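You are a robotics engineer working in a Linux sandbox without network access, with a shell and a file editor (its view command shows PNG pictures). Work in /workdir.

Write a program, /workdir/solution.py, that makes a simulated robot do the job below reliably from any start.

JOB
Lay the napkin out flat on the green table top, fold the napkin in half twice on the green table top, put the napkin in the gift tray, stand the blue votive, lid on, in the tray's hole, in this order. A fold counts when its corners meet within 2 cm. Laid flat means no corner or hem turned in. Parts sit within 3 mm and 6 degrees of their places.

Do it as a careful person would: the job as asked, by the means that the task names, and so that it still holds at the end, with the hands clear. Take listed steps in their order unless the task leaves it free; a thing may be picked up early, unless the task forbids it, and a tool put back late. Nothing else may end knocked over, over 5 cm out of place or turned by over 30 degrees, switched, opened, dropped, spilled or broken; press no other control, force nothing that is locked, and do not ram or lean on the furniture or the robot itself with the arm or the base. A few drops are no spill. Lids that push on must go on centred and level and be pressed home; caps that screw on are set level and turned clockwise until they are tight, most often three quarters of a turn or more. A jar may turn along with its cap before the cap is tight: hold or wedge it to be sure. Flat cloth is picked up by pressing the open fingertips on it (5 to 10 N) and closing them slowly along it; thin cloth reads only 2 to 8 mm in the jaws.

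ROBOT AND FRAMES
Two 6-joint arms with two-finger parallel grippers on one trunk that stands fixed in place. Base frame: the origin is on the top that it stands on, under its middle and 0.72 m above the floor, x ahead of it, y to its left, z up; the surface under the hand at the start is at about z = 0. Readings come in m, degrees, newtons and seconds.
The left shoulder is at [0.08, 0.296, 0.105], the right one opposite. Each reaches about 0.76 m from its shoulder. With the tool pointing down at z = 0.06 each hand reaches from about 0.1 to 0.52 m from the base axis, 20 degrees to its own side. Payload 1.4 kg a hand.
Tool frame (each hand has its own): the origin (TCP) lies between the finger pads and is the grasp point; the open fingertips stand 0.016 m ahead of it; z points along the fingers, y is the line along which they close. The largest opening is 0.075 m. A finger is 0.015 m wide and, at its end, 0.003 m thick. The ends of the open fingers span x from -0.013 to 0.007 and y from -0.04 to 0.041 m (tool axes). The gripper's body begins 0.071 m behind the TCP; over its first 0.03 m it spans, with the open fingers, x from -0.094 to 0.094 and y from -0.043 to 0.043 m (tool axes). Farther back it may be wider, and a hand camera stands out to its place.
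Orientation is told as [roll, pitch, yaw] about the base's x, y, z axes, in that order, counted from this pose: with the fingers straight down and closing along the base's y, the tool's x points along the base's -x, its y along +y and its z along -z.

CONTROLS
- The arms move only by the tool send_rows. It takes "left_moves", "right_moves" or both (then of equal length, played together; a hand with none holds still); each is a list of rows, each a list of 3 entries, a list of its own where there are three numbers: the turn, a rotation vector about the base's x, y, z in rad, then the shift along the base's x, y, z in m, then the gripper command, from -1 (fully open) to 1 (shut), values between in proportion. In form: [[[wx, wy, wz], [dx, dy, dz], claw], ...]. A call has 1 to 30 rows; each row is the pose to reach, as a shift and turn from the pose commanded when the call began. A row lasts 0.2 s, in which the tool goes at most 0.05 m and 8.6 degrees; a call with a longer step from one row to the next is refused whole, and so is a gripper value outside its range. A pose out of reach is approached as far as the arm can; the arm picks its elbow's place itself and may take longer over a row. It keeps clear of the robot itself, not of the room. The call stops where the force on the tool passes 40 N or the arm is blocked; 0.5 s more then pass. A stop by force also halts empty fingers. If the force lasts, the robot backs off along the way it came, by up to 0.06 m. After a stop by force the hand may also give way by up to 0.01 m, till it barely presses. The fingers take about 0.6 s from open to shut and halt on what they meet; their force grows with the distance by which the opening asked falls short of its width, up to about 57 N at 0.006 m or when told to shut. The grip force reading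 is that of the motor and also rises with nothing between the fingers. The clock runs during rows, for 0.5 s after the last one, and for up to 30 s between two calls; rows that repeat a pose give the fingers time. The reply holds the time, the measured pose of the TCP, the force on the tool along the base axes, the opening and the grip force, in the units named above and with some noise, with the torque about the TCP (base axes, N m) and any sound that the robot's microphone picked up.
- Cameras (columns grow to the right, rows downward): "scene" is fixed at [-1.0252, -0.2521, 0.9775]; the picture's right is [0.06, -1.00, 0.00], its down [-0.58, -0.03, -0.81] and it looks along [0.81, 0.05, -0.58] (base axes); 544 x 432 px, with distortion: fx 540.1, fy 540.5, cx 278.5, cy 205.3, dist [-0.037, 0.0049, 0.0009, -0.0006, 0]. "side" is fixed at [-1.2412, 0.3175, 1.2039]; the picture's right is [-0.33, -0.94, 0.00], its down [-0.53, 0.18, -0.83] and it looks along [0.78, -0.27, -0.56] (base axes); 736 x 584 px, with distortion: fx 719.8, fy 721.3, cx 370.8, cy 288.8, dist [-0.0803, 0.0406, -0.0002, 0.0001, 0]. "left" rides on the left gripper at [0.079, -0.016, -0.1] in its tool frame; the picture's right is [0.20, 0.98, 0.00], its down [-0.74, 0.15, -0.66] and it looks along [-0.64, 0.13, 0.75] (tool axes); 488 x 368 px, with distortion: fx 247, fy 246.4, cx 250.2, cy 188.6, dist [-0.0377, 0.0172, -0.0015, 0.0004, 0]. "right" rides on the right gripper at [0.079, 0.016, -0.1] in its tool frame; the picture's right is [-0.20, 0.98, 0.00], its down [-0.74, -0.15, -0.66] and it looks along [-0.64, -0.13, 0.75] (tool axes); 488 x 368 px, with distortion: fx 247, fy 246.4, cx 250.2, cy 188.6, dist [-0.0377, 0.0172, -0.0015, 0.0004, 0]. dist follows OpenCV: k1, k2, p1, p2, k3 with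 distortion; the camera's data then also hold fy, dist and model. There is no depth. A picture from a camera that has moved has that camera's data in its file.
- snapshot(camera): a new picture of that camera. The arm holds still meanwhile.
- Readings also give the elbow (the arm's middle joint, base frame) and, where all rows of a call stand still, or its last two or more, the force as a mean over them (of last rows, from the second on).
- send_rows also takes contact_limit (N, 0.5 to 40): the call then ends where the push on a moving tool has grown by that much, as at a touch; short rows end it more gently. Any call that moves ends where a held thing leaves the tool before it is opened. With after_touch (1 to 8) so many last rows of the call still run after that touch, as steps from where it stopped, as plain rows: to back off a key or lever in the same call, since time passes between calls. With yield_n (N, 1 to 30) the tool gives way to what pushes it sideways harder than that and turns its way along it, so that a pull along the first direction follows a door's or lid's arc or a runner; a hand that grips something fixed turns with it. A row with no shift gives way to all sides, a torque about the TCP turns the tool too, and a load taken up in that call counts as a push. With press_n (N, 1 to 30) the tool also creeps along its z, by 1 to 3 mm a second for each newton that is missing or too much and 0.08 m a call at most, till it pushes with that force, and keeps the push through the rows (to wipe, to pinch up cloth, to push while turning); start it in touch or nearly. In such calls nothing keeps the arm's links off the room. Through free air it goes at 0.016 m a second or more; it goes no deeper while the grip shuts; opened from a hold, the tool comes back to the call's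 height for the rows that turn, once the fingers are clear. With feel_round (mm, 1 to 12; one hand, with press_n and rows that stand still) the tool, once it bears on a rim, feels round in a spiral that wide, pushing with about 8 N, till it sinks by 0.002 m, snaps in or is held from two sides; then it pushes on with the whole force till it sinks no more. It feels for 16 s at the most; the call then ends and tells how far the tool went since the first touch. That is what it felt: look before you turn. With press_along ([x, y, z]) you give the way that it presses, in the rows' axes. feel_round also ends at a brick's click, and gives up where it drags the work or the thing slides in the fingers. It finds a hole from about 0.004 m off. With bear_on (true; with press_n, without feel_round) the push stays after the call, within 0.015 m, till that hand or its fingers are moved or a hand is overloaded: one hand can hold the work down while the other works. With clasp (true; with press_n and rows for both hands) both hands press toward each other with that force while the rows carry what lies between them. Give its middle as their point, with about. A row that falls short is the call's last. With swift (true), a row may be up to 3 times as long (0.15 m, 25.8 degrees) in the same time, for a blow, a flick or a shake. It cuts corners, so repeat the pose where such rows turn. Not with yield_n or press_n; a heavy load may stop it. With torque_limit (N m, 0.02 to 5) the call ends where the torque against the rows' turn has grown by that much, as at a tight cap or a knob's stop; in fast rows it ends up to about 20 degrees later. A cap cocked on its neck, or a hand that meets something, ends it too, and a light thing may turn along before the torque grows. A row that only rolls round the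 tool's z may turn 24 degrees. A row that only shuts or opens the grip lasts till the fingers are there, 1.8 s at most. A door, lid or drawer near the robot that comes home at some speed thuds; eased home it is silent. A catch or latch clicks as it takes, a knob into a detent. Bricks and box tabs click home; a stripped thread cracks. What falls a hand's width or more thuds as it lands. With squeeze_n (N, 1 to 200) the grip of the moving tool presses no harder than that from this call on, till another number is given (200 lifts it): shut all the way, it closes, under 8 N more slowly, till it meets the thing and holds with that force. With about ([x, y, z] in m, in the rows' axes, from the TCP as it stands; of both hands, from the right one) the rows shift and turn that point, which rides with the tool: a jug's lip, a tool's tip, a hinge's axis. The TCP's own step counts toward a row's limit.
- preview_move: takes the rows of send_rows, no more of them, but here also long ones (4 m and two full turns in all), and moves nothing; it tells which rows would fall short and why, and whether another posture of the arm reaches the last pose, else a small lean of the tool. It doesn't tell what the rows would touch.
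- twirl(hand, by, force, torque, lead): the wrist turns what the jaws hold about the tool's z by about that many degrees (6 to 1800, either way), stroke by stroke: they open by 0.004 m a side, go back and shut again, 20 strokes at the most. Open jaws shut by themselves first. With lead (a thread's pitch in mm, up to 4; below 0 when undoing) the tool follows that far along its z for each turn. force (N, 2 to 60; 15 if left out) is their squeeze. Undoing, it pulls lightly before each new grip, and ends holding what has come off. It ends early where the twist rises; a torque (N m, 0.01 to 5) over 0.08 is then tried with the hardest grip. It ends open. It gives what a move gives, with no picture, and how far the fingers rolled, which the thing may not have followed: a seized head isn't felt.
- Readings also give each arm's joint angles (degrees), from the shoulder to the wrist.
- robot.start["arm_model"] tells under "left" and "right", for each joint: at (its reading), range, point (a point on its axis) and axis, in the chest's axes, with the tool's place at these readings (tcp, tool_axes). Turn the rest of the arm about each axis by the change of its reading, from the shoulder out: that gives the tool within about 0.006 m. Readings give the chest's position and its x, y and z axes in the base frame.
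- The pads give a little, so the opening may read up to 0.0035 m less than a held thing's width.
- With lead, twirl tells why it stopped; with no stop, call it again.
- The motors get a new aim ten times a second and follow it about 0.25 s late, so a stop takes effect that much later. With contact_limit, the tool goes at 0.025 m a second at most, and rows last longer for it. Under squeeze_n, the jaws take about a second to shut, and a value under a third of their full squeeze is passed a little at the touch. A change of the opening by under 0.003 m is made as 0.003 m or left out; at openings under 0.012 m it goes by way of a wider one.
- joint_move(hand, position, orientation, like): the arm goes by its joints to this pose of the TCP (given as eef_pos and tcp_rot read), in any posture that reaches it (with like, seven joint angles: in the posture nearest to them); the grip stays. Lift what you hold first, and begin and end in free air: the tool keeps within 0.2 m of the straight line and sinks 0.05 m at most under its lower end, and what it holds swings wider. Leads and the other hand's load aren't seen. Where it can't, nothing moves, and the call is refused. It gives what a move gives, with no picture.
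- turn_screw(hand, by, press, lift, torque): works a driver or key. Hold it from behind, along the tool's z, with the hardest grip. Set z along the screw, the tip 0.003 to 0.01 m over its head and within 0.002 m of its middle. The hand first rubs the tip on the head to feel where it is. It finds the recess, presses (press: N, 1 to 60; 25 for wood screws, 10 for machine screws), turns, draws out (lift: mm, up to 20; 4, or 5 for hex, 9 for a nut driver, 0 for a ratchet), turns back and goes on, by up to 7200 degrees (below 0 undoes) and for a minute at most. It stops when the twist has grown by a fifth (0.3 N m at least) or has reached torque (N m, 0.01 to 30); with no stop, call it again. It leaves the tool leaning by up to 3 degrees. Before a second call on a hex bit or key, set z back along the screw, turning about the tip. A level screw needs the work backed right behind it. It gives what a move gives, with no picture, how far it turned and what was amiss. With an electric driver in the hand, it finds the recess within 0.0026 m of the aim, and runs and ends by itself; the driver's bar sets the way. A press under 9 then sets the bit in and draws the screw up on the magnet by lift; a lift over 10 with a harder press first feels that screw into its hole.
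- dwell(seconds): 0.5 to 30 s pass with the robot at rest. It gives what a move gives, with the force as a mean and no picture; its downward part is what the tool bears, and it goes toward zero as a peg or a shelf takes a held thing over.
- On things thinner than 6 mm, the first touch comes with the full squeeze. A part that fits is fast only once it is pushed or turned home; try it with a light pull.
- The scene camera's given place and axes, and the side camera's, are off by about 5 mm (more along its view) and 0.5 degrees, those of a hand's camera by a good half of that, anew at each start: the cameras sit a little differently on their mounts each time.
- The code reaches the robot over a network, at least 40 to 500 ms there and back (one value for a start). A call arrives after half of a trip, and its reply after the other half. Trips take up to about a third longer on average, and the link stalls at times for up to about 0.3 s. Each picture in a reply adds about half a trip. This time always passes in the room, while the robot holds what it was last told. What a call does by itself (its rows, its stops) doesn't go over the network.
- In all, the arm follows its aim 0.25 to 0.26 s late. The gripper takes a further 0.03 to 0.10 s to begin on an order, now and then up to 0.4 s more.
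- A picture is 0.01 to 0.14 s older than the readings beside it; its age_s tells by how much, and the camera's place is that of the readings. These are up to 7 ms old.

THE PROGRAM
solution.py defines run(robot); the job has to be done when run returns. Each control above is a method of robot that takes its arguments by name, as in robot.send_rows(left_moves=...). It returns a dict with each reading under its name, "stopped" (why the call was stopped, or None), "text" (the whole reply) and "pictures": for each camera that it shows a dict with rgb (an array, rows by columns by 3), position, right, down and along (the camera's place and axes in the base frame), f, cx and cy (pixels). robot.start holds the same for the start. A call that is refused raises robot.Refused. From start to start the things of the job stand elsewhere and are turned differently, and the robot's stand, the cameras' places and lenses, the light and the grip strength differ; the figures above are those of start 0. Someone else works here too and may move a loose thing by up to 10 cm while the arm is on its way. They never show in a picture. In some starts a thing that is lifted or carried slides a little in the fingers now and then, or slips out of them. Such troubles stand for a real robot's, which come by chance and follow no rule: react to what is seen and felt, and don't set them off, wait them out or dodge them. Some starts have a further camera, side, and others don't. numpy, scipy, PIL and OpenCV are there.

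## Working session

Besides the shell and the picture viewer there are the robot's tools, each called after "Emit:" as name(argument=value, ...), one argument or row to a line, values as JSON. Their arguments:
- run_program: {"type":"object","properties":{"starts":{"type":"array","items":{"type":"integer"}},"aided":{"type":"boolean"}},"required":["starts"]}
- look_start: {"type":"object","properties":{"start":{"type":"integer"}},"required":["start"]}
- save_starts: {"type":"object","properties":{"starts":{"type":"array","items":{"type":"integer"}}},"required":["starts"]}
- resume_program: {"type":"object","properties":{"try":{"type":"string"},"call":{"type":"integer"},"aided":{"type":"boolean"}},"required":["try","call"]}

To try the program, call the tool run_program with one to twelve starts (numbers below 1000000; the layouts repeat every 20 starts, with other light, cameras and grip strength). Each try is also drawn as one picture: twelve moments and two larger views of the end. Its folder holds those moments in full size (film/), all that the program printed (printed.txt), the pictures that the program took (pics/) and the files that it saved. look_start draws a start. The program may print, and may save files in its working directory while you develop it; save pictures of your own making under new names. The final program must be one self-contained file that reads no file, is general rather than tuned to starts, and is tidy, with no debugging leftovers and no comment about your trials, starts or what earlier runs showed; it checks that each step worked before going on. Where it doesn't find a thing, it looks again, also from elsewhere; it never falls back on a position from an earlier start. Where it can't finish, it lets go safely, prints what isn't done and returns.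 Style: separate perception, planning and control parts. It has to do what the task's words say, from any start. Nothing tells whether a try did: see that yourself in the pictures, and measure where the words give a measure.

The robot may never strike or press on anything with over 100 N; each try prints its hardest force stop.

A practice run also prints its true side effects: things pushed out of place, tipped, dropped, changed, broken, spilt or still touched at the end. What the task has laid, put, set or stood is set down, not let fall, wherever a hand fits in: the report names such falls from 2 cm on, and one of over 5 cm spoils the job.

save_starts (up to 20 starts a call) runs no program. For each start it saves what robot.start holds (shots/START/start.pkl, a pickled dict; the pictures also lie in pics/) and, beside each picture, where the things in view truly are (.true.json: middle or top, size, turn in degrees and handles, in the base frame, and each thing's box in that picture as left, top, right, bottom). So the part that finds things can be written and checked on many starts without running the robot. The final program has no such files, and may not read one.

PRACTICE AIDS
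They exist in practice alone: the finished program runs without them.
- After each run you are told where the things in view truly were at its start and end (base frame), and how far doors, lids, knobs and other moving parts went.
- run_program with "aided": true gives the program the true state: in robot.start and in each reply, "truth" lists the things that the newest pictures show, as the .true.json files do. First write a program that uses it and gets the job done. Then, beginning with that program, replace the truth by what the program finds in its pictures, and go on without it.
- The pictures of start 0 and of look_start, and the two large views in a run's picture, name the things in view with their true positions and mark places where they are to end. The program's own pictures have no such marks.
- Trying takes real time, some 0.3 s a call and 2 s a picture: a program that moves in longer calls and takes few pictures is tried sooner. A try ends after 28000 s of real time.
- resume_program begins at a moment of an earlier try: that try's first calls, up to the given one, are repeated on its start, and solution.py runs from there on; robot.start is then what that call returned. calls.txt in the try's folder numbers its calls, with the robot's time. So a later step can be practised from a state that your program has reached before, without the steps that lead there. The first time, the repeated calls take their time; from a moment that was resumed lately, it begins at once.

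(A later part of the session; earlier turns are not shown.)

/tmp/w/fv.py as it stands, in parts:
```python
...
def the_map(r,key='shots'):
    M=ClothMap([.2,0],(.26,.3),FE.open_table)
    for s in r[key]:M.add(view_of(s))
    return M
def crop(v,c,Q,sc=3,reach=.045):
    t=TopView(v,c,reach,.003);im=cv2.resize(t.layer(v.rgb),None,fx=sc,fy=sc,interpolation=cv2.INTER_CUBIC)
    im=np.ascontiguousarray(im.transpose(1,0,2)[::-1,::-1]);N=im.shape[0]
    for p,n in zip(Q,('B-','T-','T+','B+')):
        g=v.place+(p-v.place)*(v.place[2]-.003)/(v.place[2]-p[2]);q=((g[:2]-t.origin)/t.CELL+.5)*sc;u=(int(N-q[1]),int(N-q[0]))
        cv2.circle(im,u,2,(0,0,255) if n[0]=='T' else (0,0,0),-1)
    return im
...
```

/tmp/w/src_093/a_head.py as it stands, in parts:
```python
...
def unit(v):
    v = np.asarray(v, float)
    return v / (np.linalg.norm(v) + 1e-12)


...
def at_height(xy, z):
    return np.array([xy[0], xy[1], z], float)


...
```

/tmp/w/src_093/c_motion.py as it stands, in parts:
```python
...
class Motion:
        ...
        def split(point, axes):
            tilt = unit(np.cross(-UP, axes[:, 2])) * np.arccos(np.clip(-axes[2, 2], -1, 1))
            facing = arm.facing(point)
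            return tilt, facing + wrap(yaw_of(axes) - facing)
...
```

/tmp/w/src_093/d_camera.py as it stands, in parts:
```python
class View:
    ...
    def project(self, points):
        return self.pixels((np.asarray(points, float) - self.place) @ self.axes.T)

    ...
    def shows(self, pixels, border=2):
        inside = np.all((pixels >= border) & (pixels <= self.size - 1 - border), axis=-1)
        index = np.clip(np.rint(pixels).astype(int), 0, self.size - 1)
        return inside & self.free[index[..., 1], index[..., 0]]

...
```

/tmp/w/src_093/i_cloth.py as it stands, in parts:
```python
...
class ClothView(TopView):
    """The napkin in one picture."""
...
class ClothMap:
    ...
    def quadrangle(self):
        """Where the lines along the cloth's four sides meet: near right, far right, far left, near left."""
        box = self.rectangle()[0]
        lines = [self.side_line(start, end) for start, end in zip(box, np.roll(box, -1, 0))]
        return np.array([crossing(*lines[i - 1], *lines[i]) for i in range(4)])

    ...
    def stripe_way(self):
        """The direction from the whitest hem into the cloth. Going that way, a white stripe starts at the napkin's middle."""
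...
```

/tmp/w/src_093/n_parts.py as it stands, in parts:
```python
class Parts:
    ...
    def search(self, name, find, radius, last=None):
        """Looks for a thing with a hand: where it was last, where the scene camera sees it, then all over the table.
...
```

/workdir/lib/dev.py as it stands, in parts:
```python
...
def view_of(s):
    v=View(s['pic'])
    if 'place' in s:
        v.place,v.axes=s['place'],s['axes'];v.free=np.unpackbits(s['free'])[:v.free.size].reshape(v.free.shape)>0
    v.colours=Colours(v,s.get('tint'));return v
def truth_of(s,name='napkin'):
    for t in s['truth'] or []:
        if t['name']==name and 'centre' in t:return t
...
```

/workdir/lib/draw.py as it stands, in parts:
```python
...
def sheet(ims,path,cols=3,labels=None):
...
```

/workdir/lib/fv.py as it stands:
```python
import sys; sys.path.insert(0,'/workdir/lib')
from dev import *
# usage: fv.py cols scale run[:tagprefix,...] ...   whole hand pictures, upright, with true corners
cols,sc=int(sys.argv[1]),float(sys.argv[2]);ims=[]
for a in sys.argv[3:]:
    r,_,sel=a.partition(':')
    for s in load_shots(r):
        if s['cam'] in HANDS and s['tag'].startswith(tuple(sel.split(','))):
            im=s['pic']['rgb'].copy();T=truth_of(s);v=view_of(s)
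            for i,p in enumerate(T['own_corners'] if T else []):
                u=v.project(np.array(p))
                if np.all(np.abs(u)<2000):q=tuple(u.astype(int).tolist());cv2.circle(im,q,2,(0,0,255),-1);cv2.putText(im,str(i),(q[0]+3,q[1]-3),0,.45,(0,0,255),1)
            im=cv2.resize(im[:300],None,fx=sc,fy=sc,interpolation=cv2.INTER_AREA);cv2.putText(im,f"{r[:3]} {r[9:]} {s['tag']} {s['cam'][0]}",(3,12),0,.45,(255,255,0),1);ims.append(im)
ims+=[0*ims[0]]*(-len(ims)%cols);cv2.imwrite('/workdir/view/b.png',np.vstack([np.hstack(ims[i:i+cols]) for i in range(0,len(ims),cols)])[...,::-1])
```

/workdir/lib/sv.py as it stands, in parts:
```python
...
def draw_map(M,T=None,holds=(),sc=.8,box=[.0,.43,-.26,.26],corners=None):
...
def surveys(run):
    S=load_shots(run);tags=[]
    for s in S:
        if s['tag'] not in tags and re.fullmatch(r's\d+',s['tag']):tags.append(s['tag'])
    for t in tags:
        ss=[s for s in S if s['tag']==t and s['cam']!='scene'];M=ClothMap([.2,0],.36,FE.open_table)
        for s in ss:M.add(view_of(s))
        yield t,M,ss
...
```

View /workdir/view/a.png

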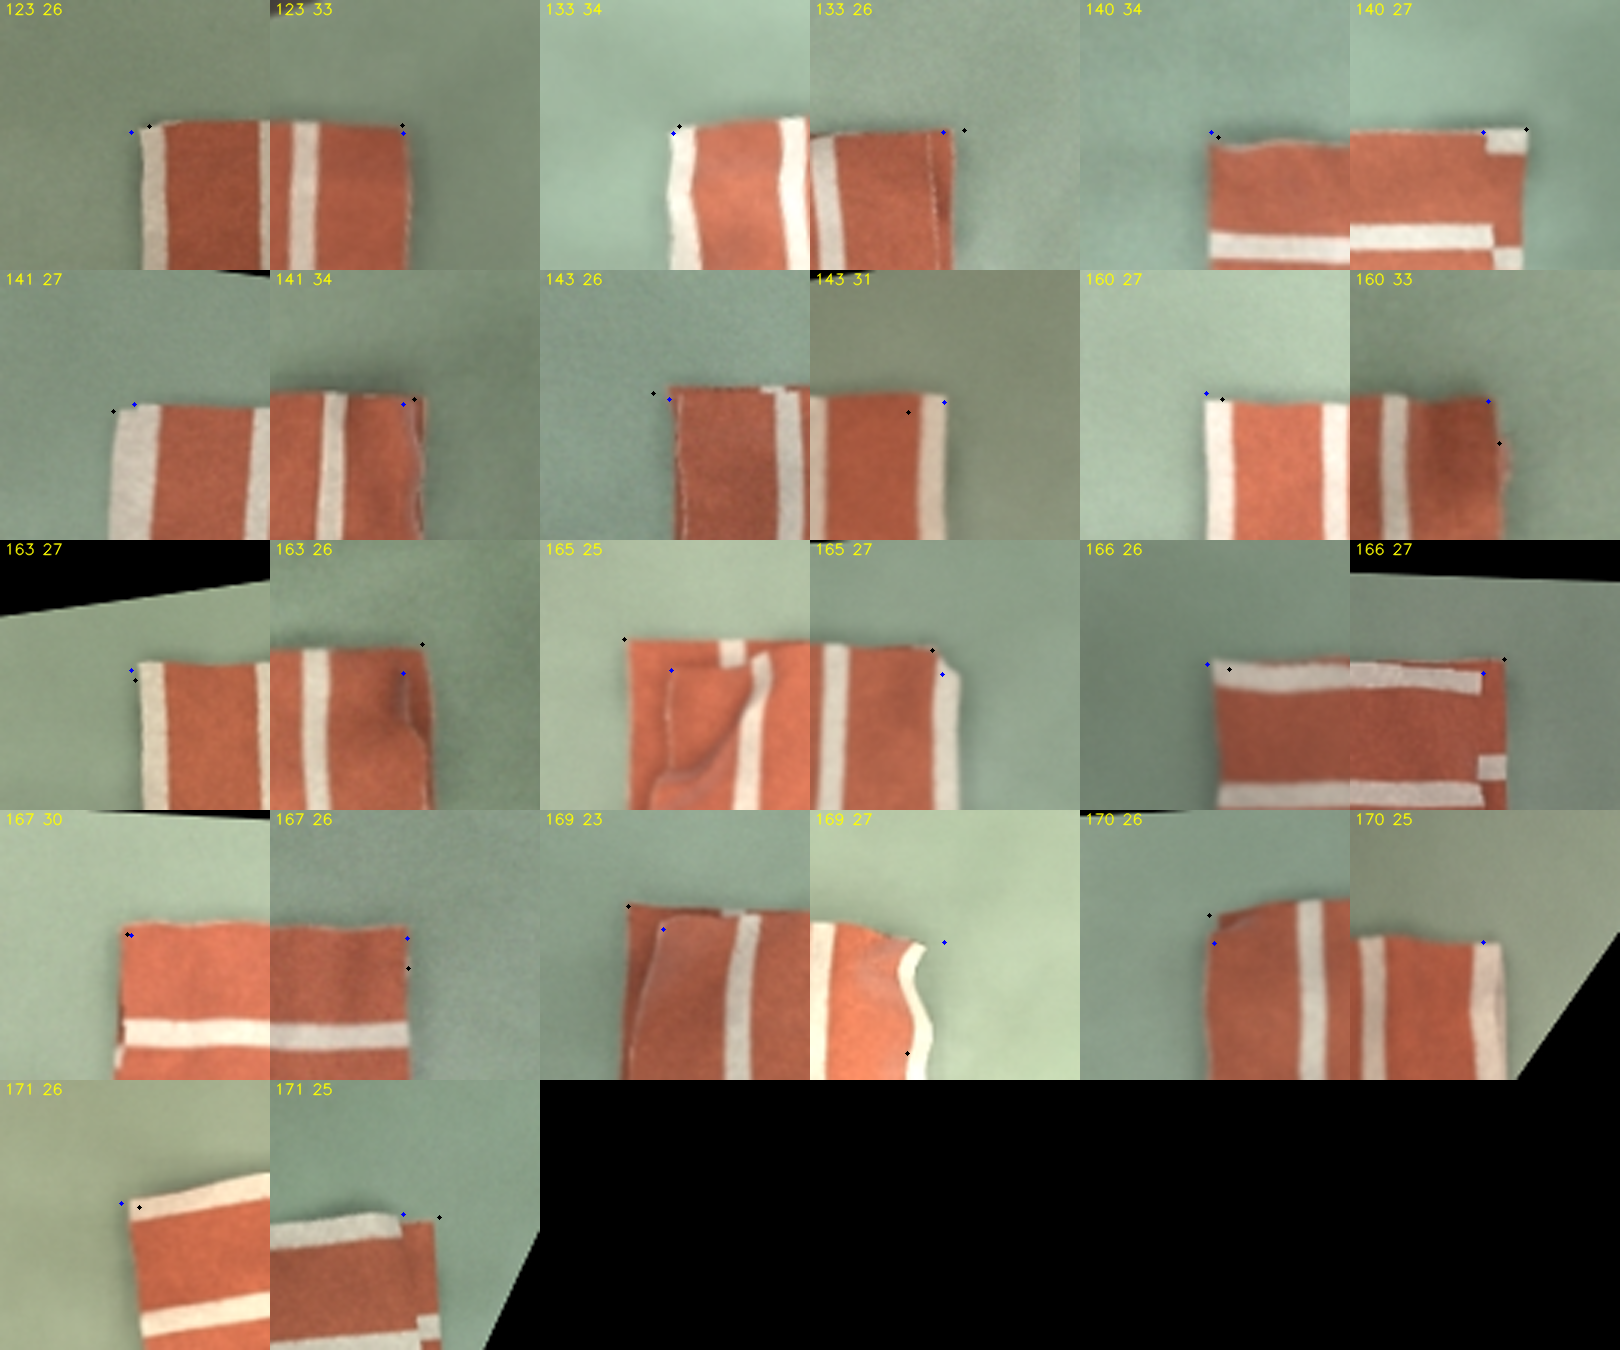

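```bash
cd /workdir; cat > /tmp/w/zv.py <<'E'
import sys;sys.path.insert(0,'/workdir/lib')
from sv import *
ims=[];lab=[]
for n,a,b in((160,5,8),(163,7,13),(165,5,8),(167,3,6),(169,5,13)):
    txt=open(f'/workdir/runs/093_start{n}/log.txt').read().split('SURVEY ')[1:];H={}
    for t in txt:
        m=re.search(r'(?:SPREAD|HOLDS).*?(\[\[.*?\]\])',t);H[t.split()[0]]=np.array(eval(m[1]))/1000 if m else ()
    for t,M,ss in surveys(f'093_start{n}'):
        if a<=int(t[1:])<=b:T=truth_of(ss[-1]);ims.append(draw_map(M,T,H.get(t,()),.62));lab.append(f"{n} {t} {T['lies_open']}")
sheet(ims,'/workdir/view/a.png',6,lab)
E
timeout 500 python3 /tmp/w/zv.py; cat src/j_grip.py
```

```text
YAWS = np.radians(np.arange(0, 360, 15))


class Pinch:
    """How a hand pinches up cloth: it comes down at `place` and shifts by `gather` while it shuts.
    It may be aimed at a `corner` of the cloth, or `beside` the start of a white stripe, going in the direction `stripes`."""

    def __init__(self, place, axes, opening, gather=(0.0, 0.0), corner=None, stripes=None, beside=0.0):
        self.place, self.axes, self.opening = np.array(place[:2]), axes, opening
        self.gather, self.corner, self.stripes, self.beside = np.array(gather), corner, stripes, beside

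    def bolder(self):
        """The same pinch, wider and farther into the cloth."""
        return Pinch(self.place + 0.005 * unit(self.gather), self.axes, self.opening + 0.007, self.gather)


class Hold:
    """A place to pinch the cloth: the point where two edges meet, and the direction half way between them.
    The cloth will be pulled taut from there along `line`; `care` tells how much it matters to close along that."""

    OPENING = 0.038

    def __init__(self, point, inward, line, care=0.0, margin=0.014, corner=None):
        self.point, self.inward, self.line = np.array(point[:2]), inward, line
        self.care, self.margin, self.corner = care, margin, corner
        self.normals = np.array([heading(inward - np.pi / 4), heading(inward + np.pi / 4)])

    @classmethod
    def at_corner(cls, corner, side):
        return cls(corner.point, bearing(corner.inward), bearing(corner.sides[side]), 2.5, 0.009, corner)

    def shifted(self, by):
        return Hold(self.point + by, self.inward, self.line, self.care, self.margin)

    def moved(self, point, angle):
        return Hold(point, self.inward + angle, self.line + angle, 0.0, self.margin)

    def gather(self, yaw):
        """How the hand moves while it shuts, so that neither finger pulls at the rest of the cloth."""
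        closing = np.stack([-np.sin(yaw), np.cos(yaw)], -1)
        return self.OPENING / 2 * np.abs(closing @ self.normals.T) @ self.normals

    def open_place(self, yaw):
        return self.point + self.margin * self.normals.sum(0) + self.gather(yaw)

    def pinch(self, axes, share=0.5):
        """The hand makes only that share of the move, as more of it tilts the soft wrist."""
        yaw = yaw_of(axes)
        return Pinch(self.open_place(yaw), axes, self.OPENING, share * self.gather(yaw), self.corner)


class Across:
    """A place to pinch the cloth with the outer finger on `point` and the other one from there along `line`, or nearly so."""

    care = 9.0

    def __init__(self, point, line, opening):
        self.point, self.line, self.opening = point, line, opening

    def gather(self, yaw):
        closing = np.stack([-np.sin(yaw), np.cos(yaw)], -1)
        return self.opening / 2 * closing * np.sign(closing @ heading(self.line))[..., None]

    def open_place(self, yaw):
        return self.point + self.gather(yaw)

    def pinch(self, axes, share=0.5):
        yaw = yaw_of(axes)
        return Pinch(self.open_place(yaw), axes, self.opening, share * self.gather(yaw))


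class Grips:
    """The postures in which a hand has both fingertips on the table at a hold, cheapest first."""

    LEANS = np.radians([0, 8, -8, 16, -16, 24, -24, 31, -31, 38, -38, 45, -45])

    def __init__(self, arm, hold):
        self.yaws = YAWS + hold.line
        index, leans = (x.ravel() for x in np.meshgrid(np.arange(len(YAWS)), self.LEANS))
        axes = turn(self.yaws[index, None] * UP) @ TOOL_DOWN @ turn(leans[:, None] * [0.0, 1.0, 0.0])
        places = hold.open_place(self.yaws[index])
        q, reached = arm.reach(np.c_[places, np.full(len(index), 0.004)], axes)
        clearance = arm.clearance(q, None)
        costs = (leans / np.radians(28)) ** 2 + hold.care * np.cos(YAWS[index]) ** 2
        costs += 0.3 * (q[:, 5] / np.radians(100)) ** 4 + 40 * np.maximum(0.01 - clearance, 0)
        for back, least in ((0.0, arm.OFF_FOOT - 0.005), (0.06, arm.OFF_FOOT + 0.005)):
            reached &= np.linalg.norm(places - back * axes[:, :2, 2] - arm.chain.foot, axis=1) > least
        order = [i for i in np.argsort(costs) if reached[i] and clearance[i] > 0.001]
        self.q, self.axes, self.index, self.costs = q[order], axes[order], index[order], costs[order]


def easiest_pinch(arms, hold, share=0.5):
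    """The hand that can best pinch at the hold, and its pinch; None if neither can do it well."""
    options = []
    for hand, arm in arms.items():
        grips = Grips(arm, hold)
        if len(grips.q):
            options.append((grips.costs[0] + 4 * np.linalg.norm(hold.point - arm.chain.foot), hand, grips.axes[0]))
    cost, hand, axes = min(options, key=lambda option: option[0], default=(np.inf, None, None))
    return (hand, hold.pinch(axes, share)) if cost < 8 else None


def paired_grips(arms, grips):
    """For each two yaws (left, right): the least cost of grips that leave room between the arms, and these grips."""
    left, right, count = grips["left"], grips["right"], len(YAWS)
    costs, choice = np.full((count, count), np.inf), np.zeros((count, count, 2), int)
    if len(left.q) and len(right.q):
        radii, a, b = arms["left"].chain.ball_radius, arms["left"].balls(left.q), arms["right"].balls(right.q)
        apart = cdist(a.reshape(-1, 3), b.reshape(-1, 3)).reshape(len(a), len(radii), len(b), len(radii))
        room = (apart - radii[:, None, None] - radii).min((1, 3)) - Arm.NEIGHBOUR_MARGIN - 0.02
        total = np.where(room > 0, left.costs[:, None] + right.costs + 15 * np.maximum(0.02 - room, 0), np.inf)
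        i, j = np.unravel_index(np.argsort(-total, axis=None), total.shape)
        costs[left.index[i], right.index[j]], choice[left.index[i], right.index[j]] = total[i, j], np.c_[i, j]
    return costs, choice


class Carry:
    """Pinches that take the cloth at `holds` and lay it down at `goals`, each hand turning with it.
    `cost` is infinite if there are none."""

    TWIST_COST = 0.4        # for a hand that turns one step more or less than the cloth

    def __init__(self, arms, holds, goals):
        self.turns = {h: goals[h].line - holds[h].line for h in HANDS}
        take, lay = ({h: Grips(arms[h], places[h]) for h in HANDS} for places in (holds, goals))
        (take_costs, take_choice), (lay_costs, lay_choice) = paired_grips(arms, take), paired_grips(arms, lay)
        for axis, hand in enumerate(HANDS):
            start, end = arms[hand].facing(holds[hand].point), arms[hand].facing(goals[hand].point)
            wound_up = np.abs(wrap(take[hand].yaws - start) + self.turns[hand] + start - end) > np.radians(170)
            np.moveaxis(take_costs, axis, 0)[wound_up] = np.inf
        twists = list(itertools.product((0, -1, 1, -2, 2), repeat=2))
        totals = np.array([take_costs + np.roll(lay_costs, np.negative(t), (0, 1)) + self.TWIST_COST * np.dot(t, t)
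                           for t in twists])
        twist, *first = np.unravel_index(np.argmin(totals), totals.shape)
        self.cost = float(totals.min())
        if np.isfinite(self.cost):
            last = (np.array(first) + twists[twist]) % len(YAWS)
            self.take = {h: holds[h].pinch(take[h].axes[i]) for h, i in zip(HANDS, take_choice[tuple(first)])}
            self.lay = {h: goals[h].pinch(lay[h].axes[i], 1.0) for h, i in zip(HANDS, lay_choice[tuple(last)])}
```

View /workdir/view/a.png

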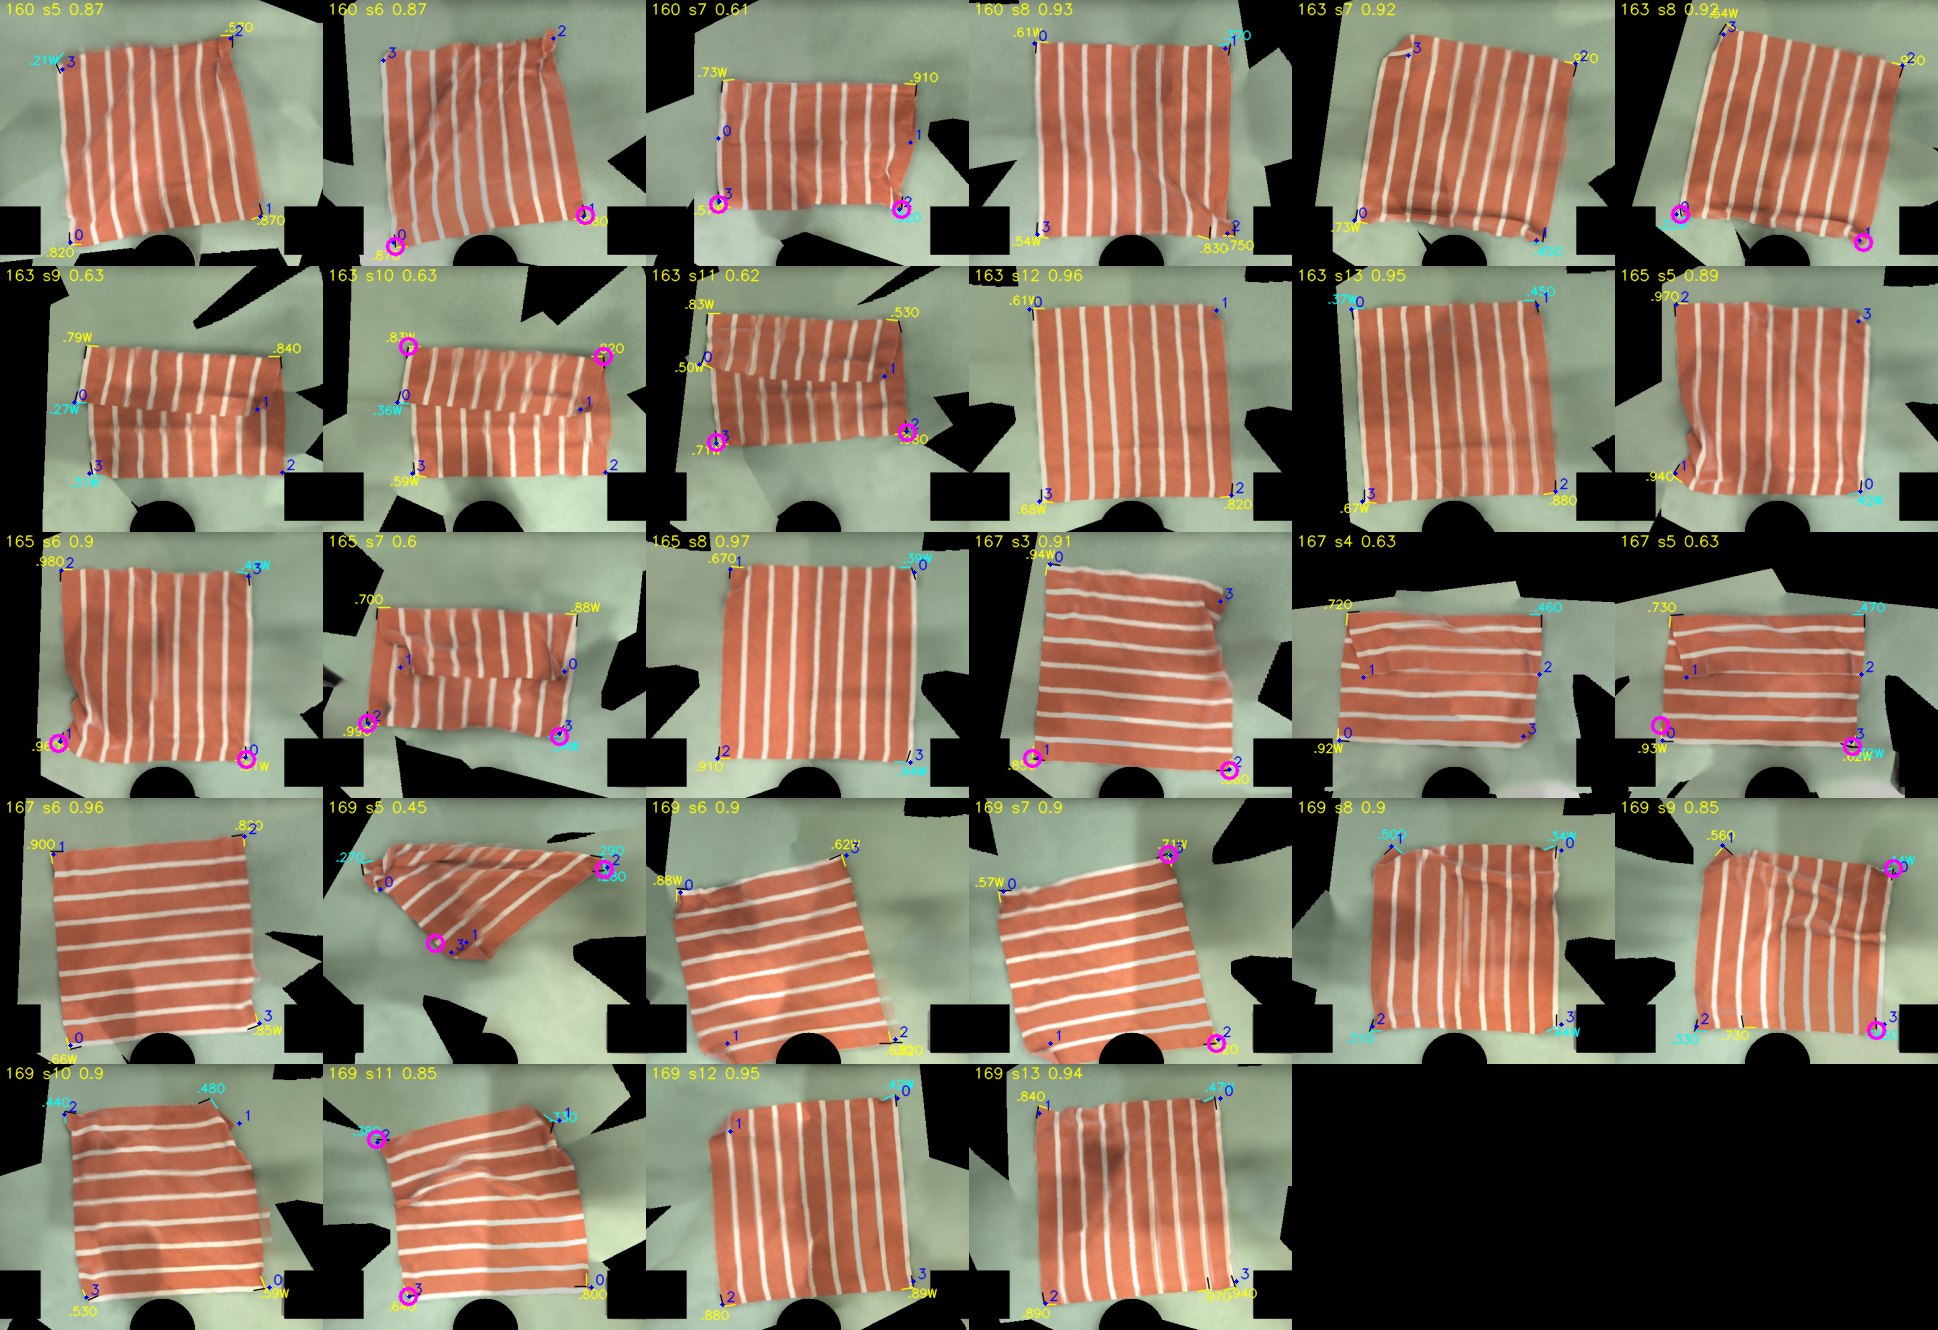

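```bash
cd /workdir; cat > /tmp/w/oc.py <<'E'
import sys;sys.path.insert(0,'/tmp/w')
from fv import *
class OpenCorner:
    """A corner of the folded napkin in which hems meet, as one picture shows it. `sides` lead from there along its edges.
    `top` is the corner of the top layer, told by its stripes; lower layers reach `beyond` that along each side."""

    STEPS = np.arange(-0.015, 0.095, 0.001)

    def __init__(self, seen, vertex, sides, stripe_way):
        order = slice(None, None, 1 if abs(sides[0] @ stripe_way) < 0.5 else -1)
        along, across = sides[order]
        red = seen.at(seen.red, vertex + self.STEPS[:, None, None] * along + self.STEPS[:, None] * across)
        cloth = red > 0.135
        white = np.clip((0.85 * np.percentile(red[cloth], 70) - red) / 0.36, 0, 1) * cloth
        rim = np.array([self._rim(mask) for mask in (cloth, cloth.T)])
        top = self._top(white, rim, white_hem=across @ stripe_way > 0)
        self.top = vertex + (self.STEPS[0] + 0.001 * top) @ sides[order]
        self.beyond, self.sides = 0.001 * (top - rim)[order], sides

    @staticmethod
    def _rim(cloth):
        """The row in which the cloth begins, close to the corner."""
        side = np.median(np.argmax(cloth[30:45], axis=1)).astype(int)
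        return np.percentile(np.argmax(cloth[:, side + 3:side + 22], axis=0), 25)

    @staticmethod
    def _top(white, rim, white_hem):
        """Row and column of the top layer's corner. Its first stripes are found, and then followed to their ends."""
        rows, band = np.arange(len(white)), np.arange(-9, 10)
        shape = np.where(np.abs(band) < 5, 1 / 9, -1 / 10)
        middles = np.array([5, 44]) if white_hem else np.array([34])

        def contrast(column, slope):
            columns = column + slope * (rows[:, None, None] - rim[0]) + middles[:, None] + band
            values = ndimage.map_coordinates(white, np.broadcast_arrays(rows[:, None, None], columns), order=1, mode="nearest")
            return (values @ shape).mean(1)

        inner = (rows > rim[0] + 14) & (rows < rim[0] + 48)
        column, slope = max(itertools.product(rim[1] + np.arange(-4, 27), np.linspace(-0.12, 0.12, 9)), key=lambda line: contrast(*line)[inner].mean())
        run = contrast(column, slope)
        gain = np.cumsum((run - 0.55 * np.median(run[inner]))[:int(rim[0]) + 35][::-1])[::-1]
        return np.array([np.argmax(gain), column])
def steepest(V,c):
    V=[v for v in V if v.shows(v.project(np.array([c+[a,b,0] for a in(-.04,.01) for b in(-.02,.02)]))).all()] or V
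    return min(V,key=lambda v:np.linalg.norm((v.place-c)[:2])/v.place[2])
if __name__=='__main__':
    ims=[];lab=[];way=None
    for r in D:
        if r['fold']==1:way=the_map(r,'shots0').stripe_way()
        if str(r['fold'])!=sys.argv[1]:continue
        M=the_map(r);Q=r['true']
        if M.area>(.6,.33)[r['fold']-1]*SIDE**2:continue
        box=M.quadrangle();V=[view_of(s) for s in r['shots']];z=(.005,.012)[r['fold']-1]
        for i,k,o in (((2,2,[3]),(1,1,[0])) if r['fold']==1 else ((2,2,[0,1,3]),)):
            sides=np.array([unit(box[j]-box[i]) for j in((3,1) if i==2 else (0,2))]);v=steepest(V,at_height(box[i],0))
            c=OpenCorner(ClothView(v,box[i]+.04*sides.sum(0),.09,FE.open_table,z),box[i],sides,way)
            tb=((Q[k,:2]-Q[o,:2])@sides.T).max(0)
            print(r['name'][-3:],i,'AB'[int(abs(way[0])>.5)],'top err',(1000*(c.top-Q[k,:2])).round(),'beyond',(1000*c.beyond).round(),'true',(1000*tb).round(),'z %.0f'%(1000*Q[k,2]),'slant %.2f'%(np.linalg.norm(v.place[:2]-box[i])/v.place[2]))
            im=crop(v,Q[k],Q);g=v.place+(at_height(c.top,z)-v.place)*(v.place[2]-.003)/(v.place[2]-z);q=(g[:2]-Q[k,:2]+.045)*3000
            cv2.drawMarker(im,(int(270-q[1]),int(270-q[0])),(255,255,0),cv2.MARKER_CROSS,12,1);ims.append(im);lab.append(r['name'][-3:])
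    sheet(ims,'/workdir/view/a.png',7,lab)
E
timeout 500 python3 /tmp/w/oc.py 1
```

```text
120 2 B top err [ 0. -1.] beyond [-2.  3.] true [  4. -36.] z 1 slant 0.35
120 1 B top err [-16. -47.] beyond [26. 10.] true [-64.  37.] z 1 slant 0.51
120 2 A top err [9. 8.] beyond [3. 2.] true [ 9. 12.] z 4 slant 0.34
120 1 A top err [ 3. -1.] beyond [5. 3.] true [ 3. -9.] z 6 slant 0.34
121 2 A top err [22.  2.] beyond [ 3. -2.] true [24.  5.] z 4 slant 0.46
121 1 A top err [11. -7.] beyond [0. 4.] true [  3. -15.] z 11 slant 0.69
123 2 A top err [ 2. -3.] beyond [ 2. -1.] true [ 3. -5.] z 5 slant 0.36
123 1 A top err [ 1. -0.] beyond [2. 3.] true [ 3. -0.] z 3 slant 0.32
133 2 A top err [-0.  2.] beyond [ 4. -4.] true [ 3. -1.] z 3 slant 0.50
133 1 A top err [-1.  7.] beyond [ 3. 11.] true [1. 7.] z 5 slant 0.14
135 2 B top err [ 0. -6.] beyond [-2.  2.] true [ -1. -12.] z 8 slant 0.31
135 1 B top err [19. -6.] beyond [-4.  8.] true [-15.  22.] z 1 slant 0.46
136 2 B top err [11. -6.] beyond [1. 6.] true [10. -8.] z 21 slant 0.39
136 1 B top err [15.  3.] beyond [-2. 22.] true [13. 16.] z 6 slant 0.30
137 2 A top err [4. 5.] beyond [2. 8.] true [-1. 20.] z 28 slant 0.36
137 1 A top err [ 1. -1.] beyond [ 2. -1.] true [ 1. -7.] z 3 slant 0.42
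140 2 B top err [-5. -2.] beyond [2. 4.] true [-1. -1.] z 6 slant 0.31
140 1 B top err [-1. -2.] beyond [ 2. 12.] true [ 1. 14.] z 4 slant 0.26
141 2 A top err [-3.  1.] beyond [3. 3.] true [-2.  7.] z 2 slant 0.38
141 1 A top err [  1. -12.] beyond [ 2. -4.] true [2. 4.] z 2 slant 0.31
143 2 A top err [ 2. -5.] beyond [4. 6.] true [3. 6.] z 8 slant 0.37
143 1 A top err [1. 0.] beyond [ 4. -1.] true [ -4. -12.] z 4 slant 0.41
160 2 A top err [-2.  2.] beyond [ 3. -1.] true [ 0. -4.] z 12 slant 0.42
160 1 A top err [ 0. -3.] beyond [3. 6.] true [-13.   6.] z 7 slant 0.44
163 2 A top err [ 2. -3.] beyond [ 2. -2.] true [-3. -1.] z 6 slant 0.34
163 1 A top err [ 6. -4.] beyond [3. 5.] true [10.  7.] z 3 slant 0.34
165 2 A top err [2. 4.] beyond [ 9. 11.] true [11. 16.] z 8 slant 0.29
165 1 A top err [ 5. -6.] beyond [ 4. -3.] true [ 7. -4.] z 1 slant 0.32
166 2 B top err [ 3. -2.] beyond [0. 3.] true [ 2. -5.] z 11 slant 0.43
166 1 B top err [4. 3.] beyond [ 0. 11.] true [5. 7.] z 3 slant 0.40
167 2 B top err [3. 1.] beyond [4. 4.] true [3. 2.] z 8 slant 0.57
167 1 B top err [ 2. -0.] beyond [4. 2.] true [-8.  2.] z 10 slant 0.30
169 2 A top err [10. 11.] beyond [3. 5.] true [10. 14.] z 26 slant 0.30
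169 1 A top err [ 5. 36.] beyond [ 1. 26.] true [-36. -12.] z 5 slant 0.26
170 2 A top err [13.  1.] beyond [0. 2.] true [9. 1.] z 2 slant 0.28
170 1 A top err [-3. -7.] beyond [ 3. -1.] true [1. 0.] z 4 slant 0.35
171 2 B top err [6. 1.] beyond [-2.  2.] true [ 2. -2.] z 23 slant 0.27
171 1 B top err [ 1. -2.] beyond [-2.  9.] true [-2. 12.] z 1 slant 0.21
```

View /workdir/view/a.png

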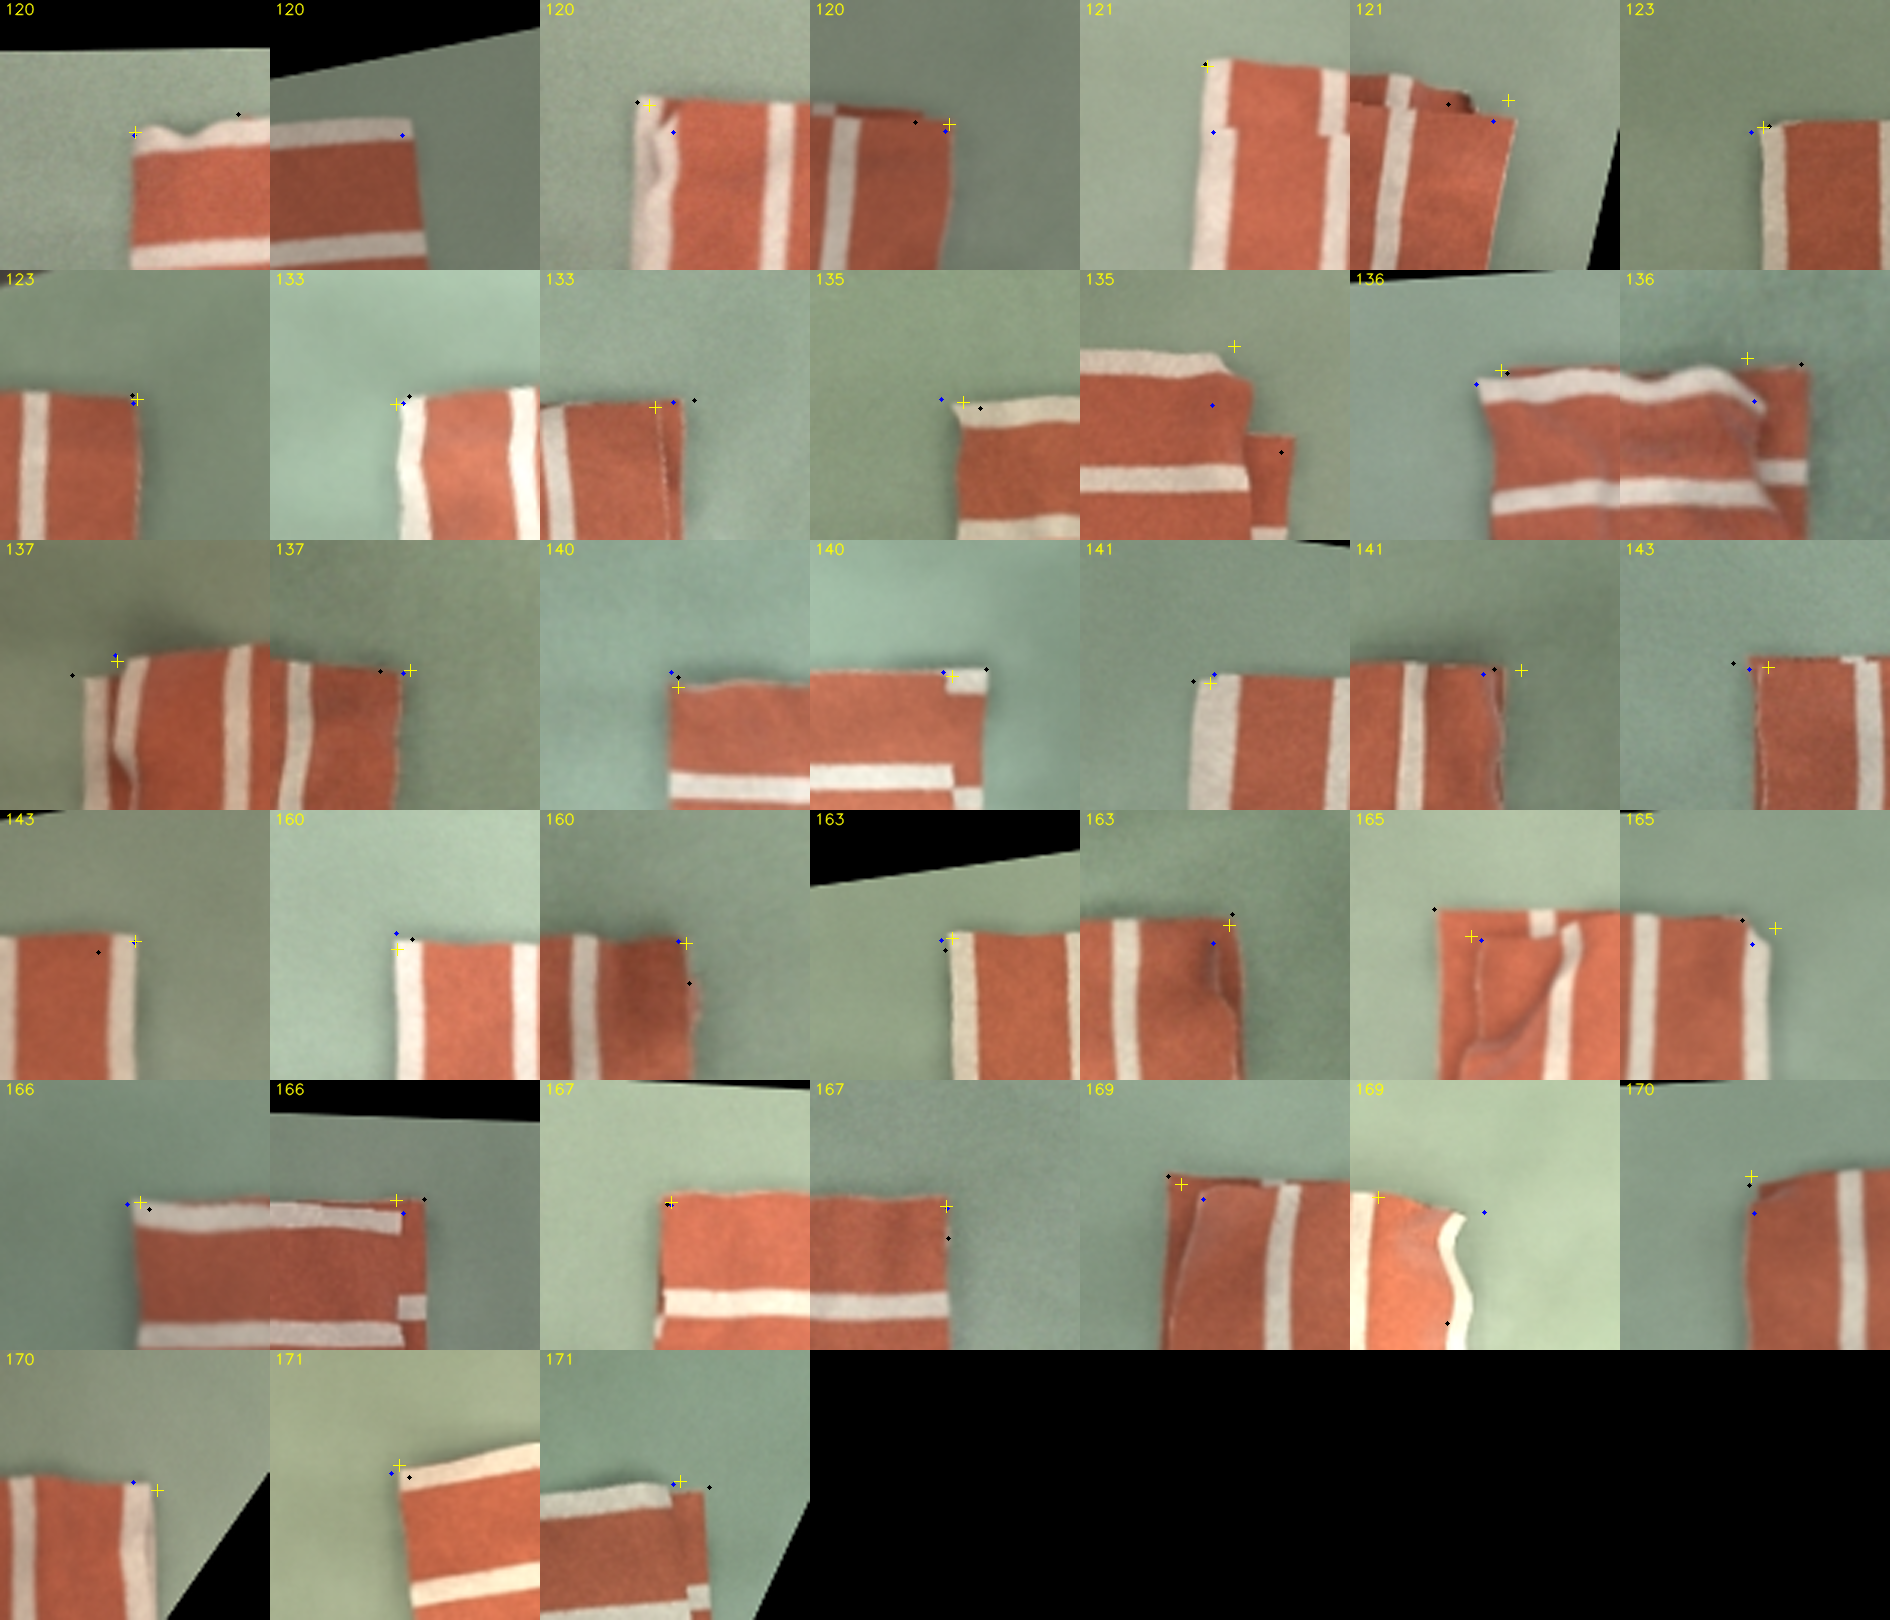

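```bash
cd /workdir; timeout 500 python3 /tmp/w/oc.py 2; cat > /tmp/w/f2v.py <<'E'
import sys;sys.path.insert(0,'/tmp/w')
from oc import *
ims=[];lab=[]
for r in D:
    if r['fold']!=2 or r['name'][-3:] in('171','120','121'):continue
    V=[view_of(s) for s in r['shots']];Q=r['true'];v=steepest(V,Q[2]);c=Q[:,:2].mean(0)-.06
    ims.append(crop(v,c,Q,2,.115));lab.append(r['name'][-3:]+' %.0f'%(1000*cdist(Q[:,:2],Q[:,:2]).max()))
sheet(ims,'/workdir/view/a.png',4,lab)
E
timeout 300 python3 /tmp/w/f2v.py
```

```text
120 2 A top err [ 5. 11.] beyond [18. 10.] true [21. 51.] z 1 slant 0.32
121 2 A top err [-2.  3.] beyond [16. 12.] true [17. 21.] z 9 slant 0.30
123 2 A top err [ 2. -3.] beyond [24. -4.] true [25.  8.] z 9 slant 0.46
133 2 A top err [4. 4.] beyond [-14.  20.] true [ 3. 19.] z 5 slant 0.44
135 2 B top err [-2. -3.] beyond [-1.  2.] true [-4.  6.] z 5 slant 0.48
136 2 B top err [-33.   3.] beyond [25. 17.] true [-9. 22.] z 18 slant 0.34
137 2 A top err [ 3. 17.] beyond [1. 9.] true [ 7. 31.] z 31 slant 0.59
140 2 B top err [-8. -3.] beyond [-4. 16.] true [-4. 19.] z 8 slant 0.40
141 2 A top err [-4. -2.] beyond [ 6. 26.] true [-2. 11.] z 4 slant 0.34
143 2 A top err [-4. -2.] beyond [ 4. 12.] true [ 4. 10.] z 8 slant 0.43
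160 2 A top err [-3.  4.] beyond [3. 6.] true [-3. 11.] z 14 slant 0.36
163 2 A top err [ 4. -1.] beyond [5. 8.] true [6. 6.] z 16 slant 0.37
165 2 A top err [-9.  9.] beyond [16. 17.] true [ 7. 24.] z 8 slant 0.39
166 2 B top err [ 1. -2.] beyond [8. 7.] true [22.  3.] z 13 slant 0.45
167 2 B top err [3. 2.] beyond [10.  1.] true [13. -1.] z 6 slant 0.25
169 2 A top err [10. 10.] beyond [-7. 20.] true [17. 30.] z 29 slant 0.36
170 2 A top err [7. 3.] beyond [-5. 14.] true [ 5. 18.] z 3 slant 0.34
```

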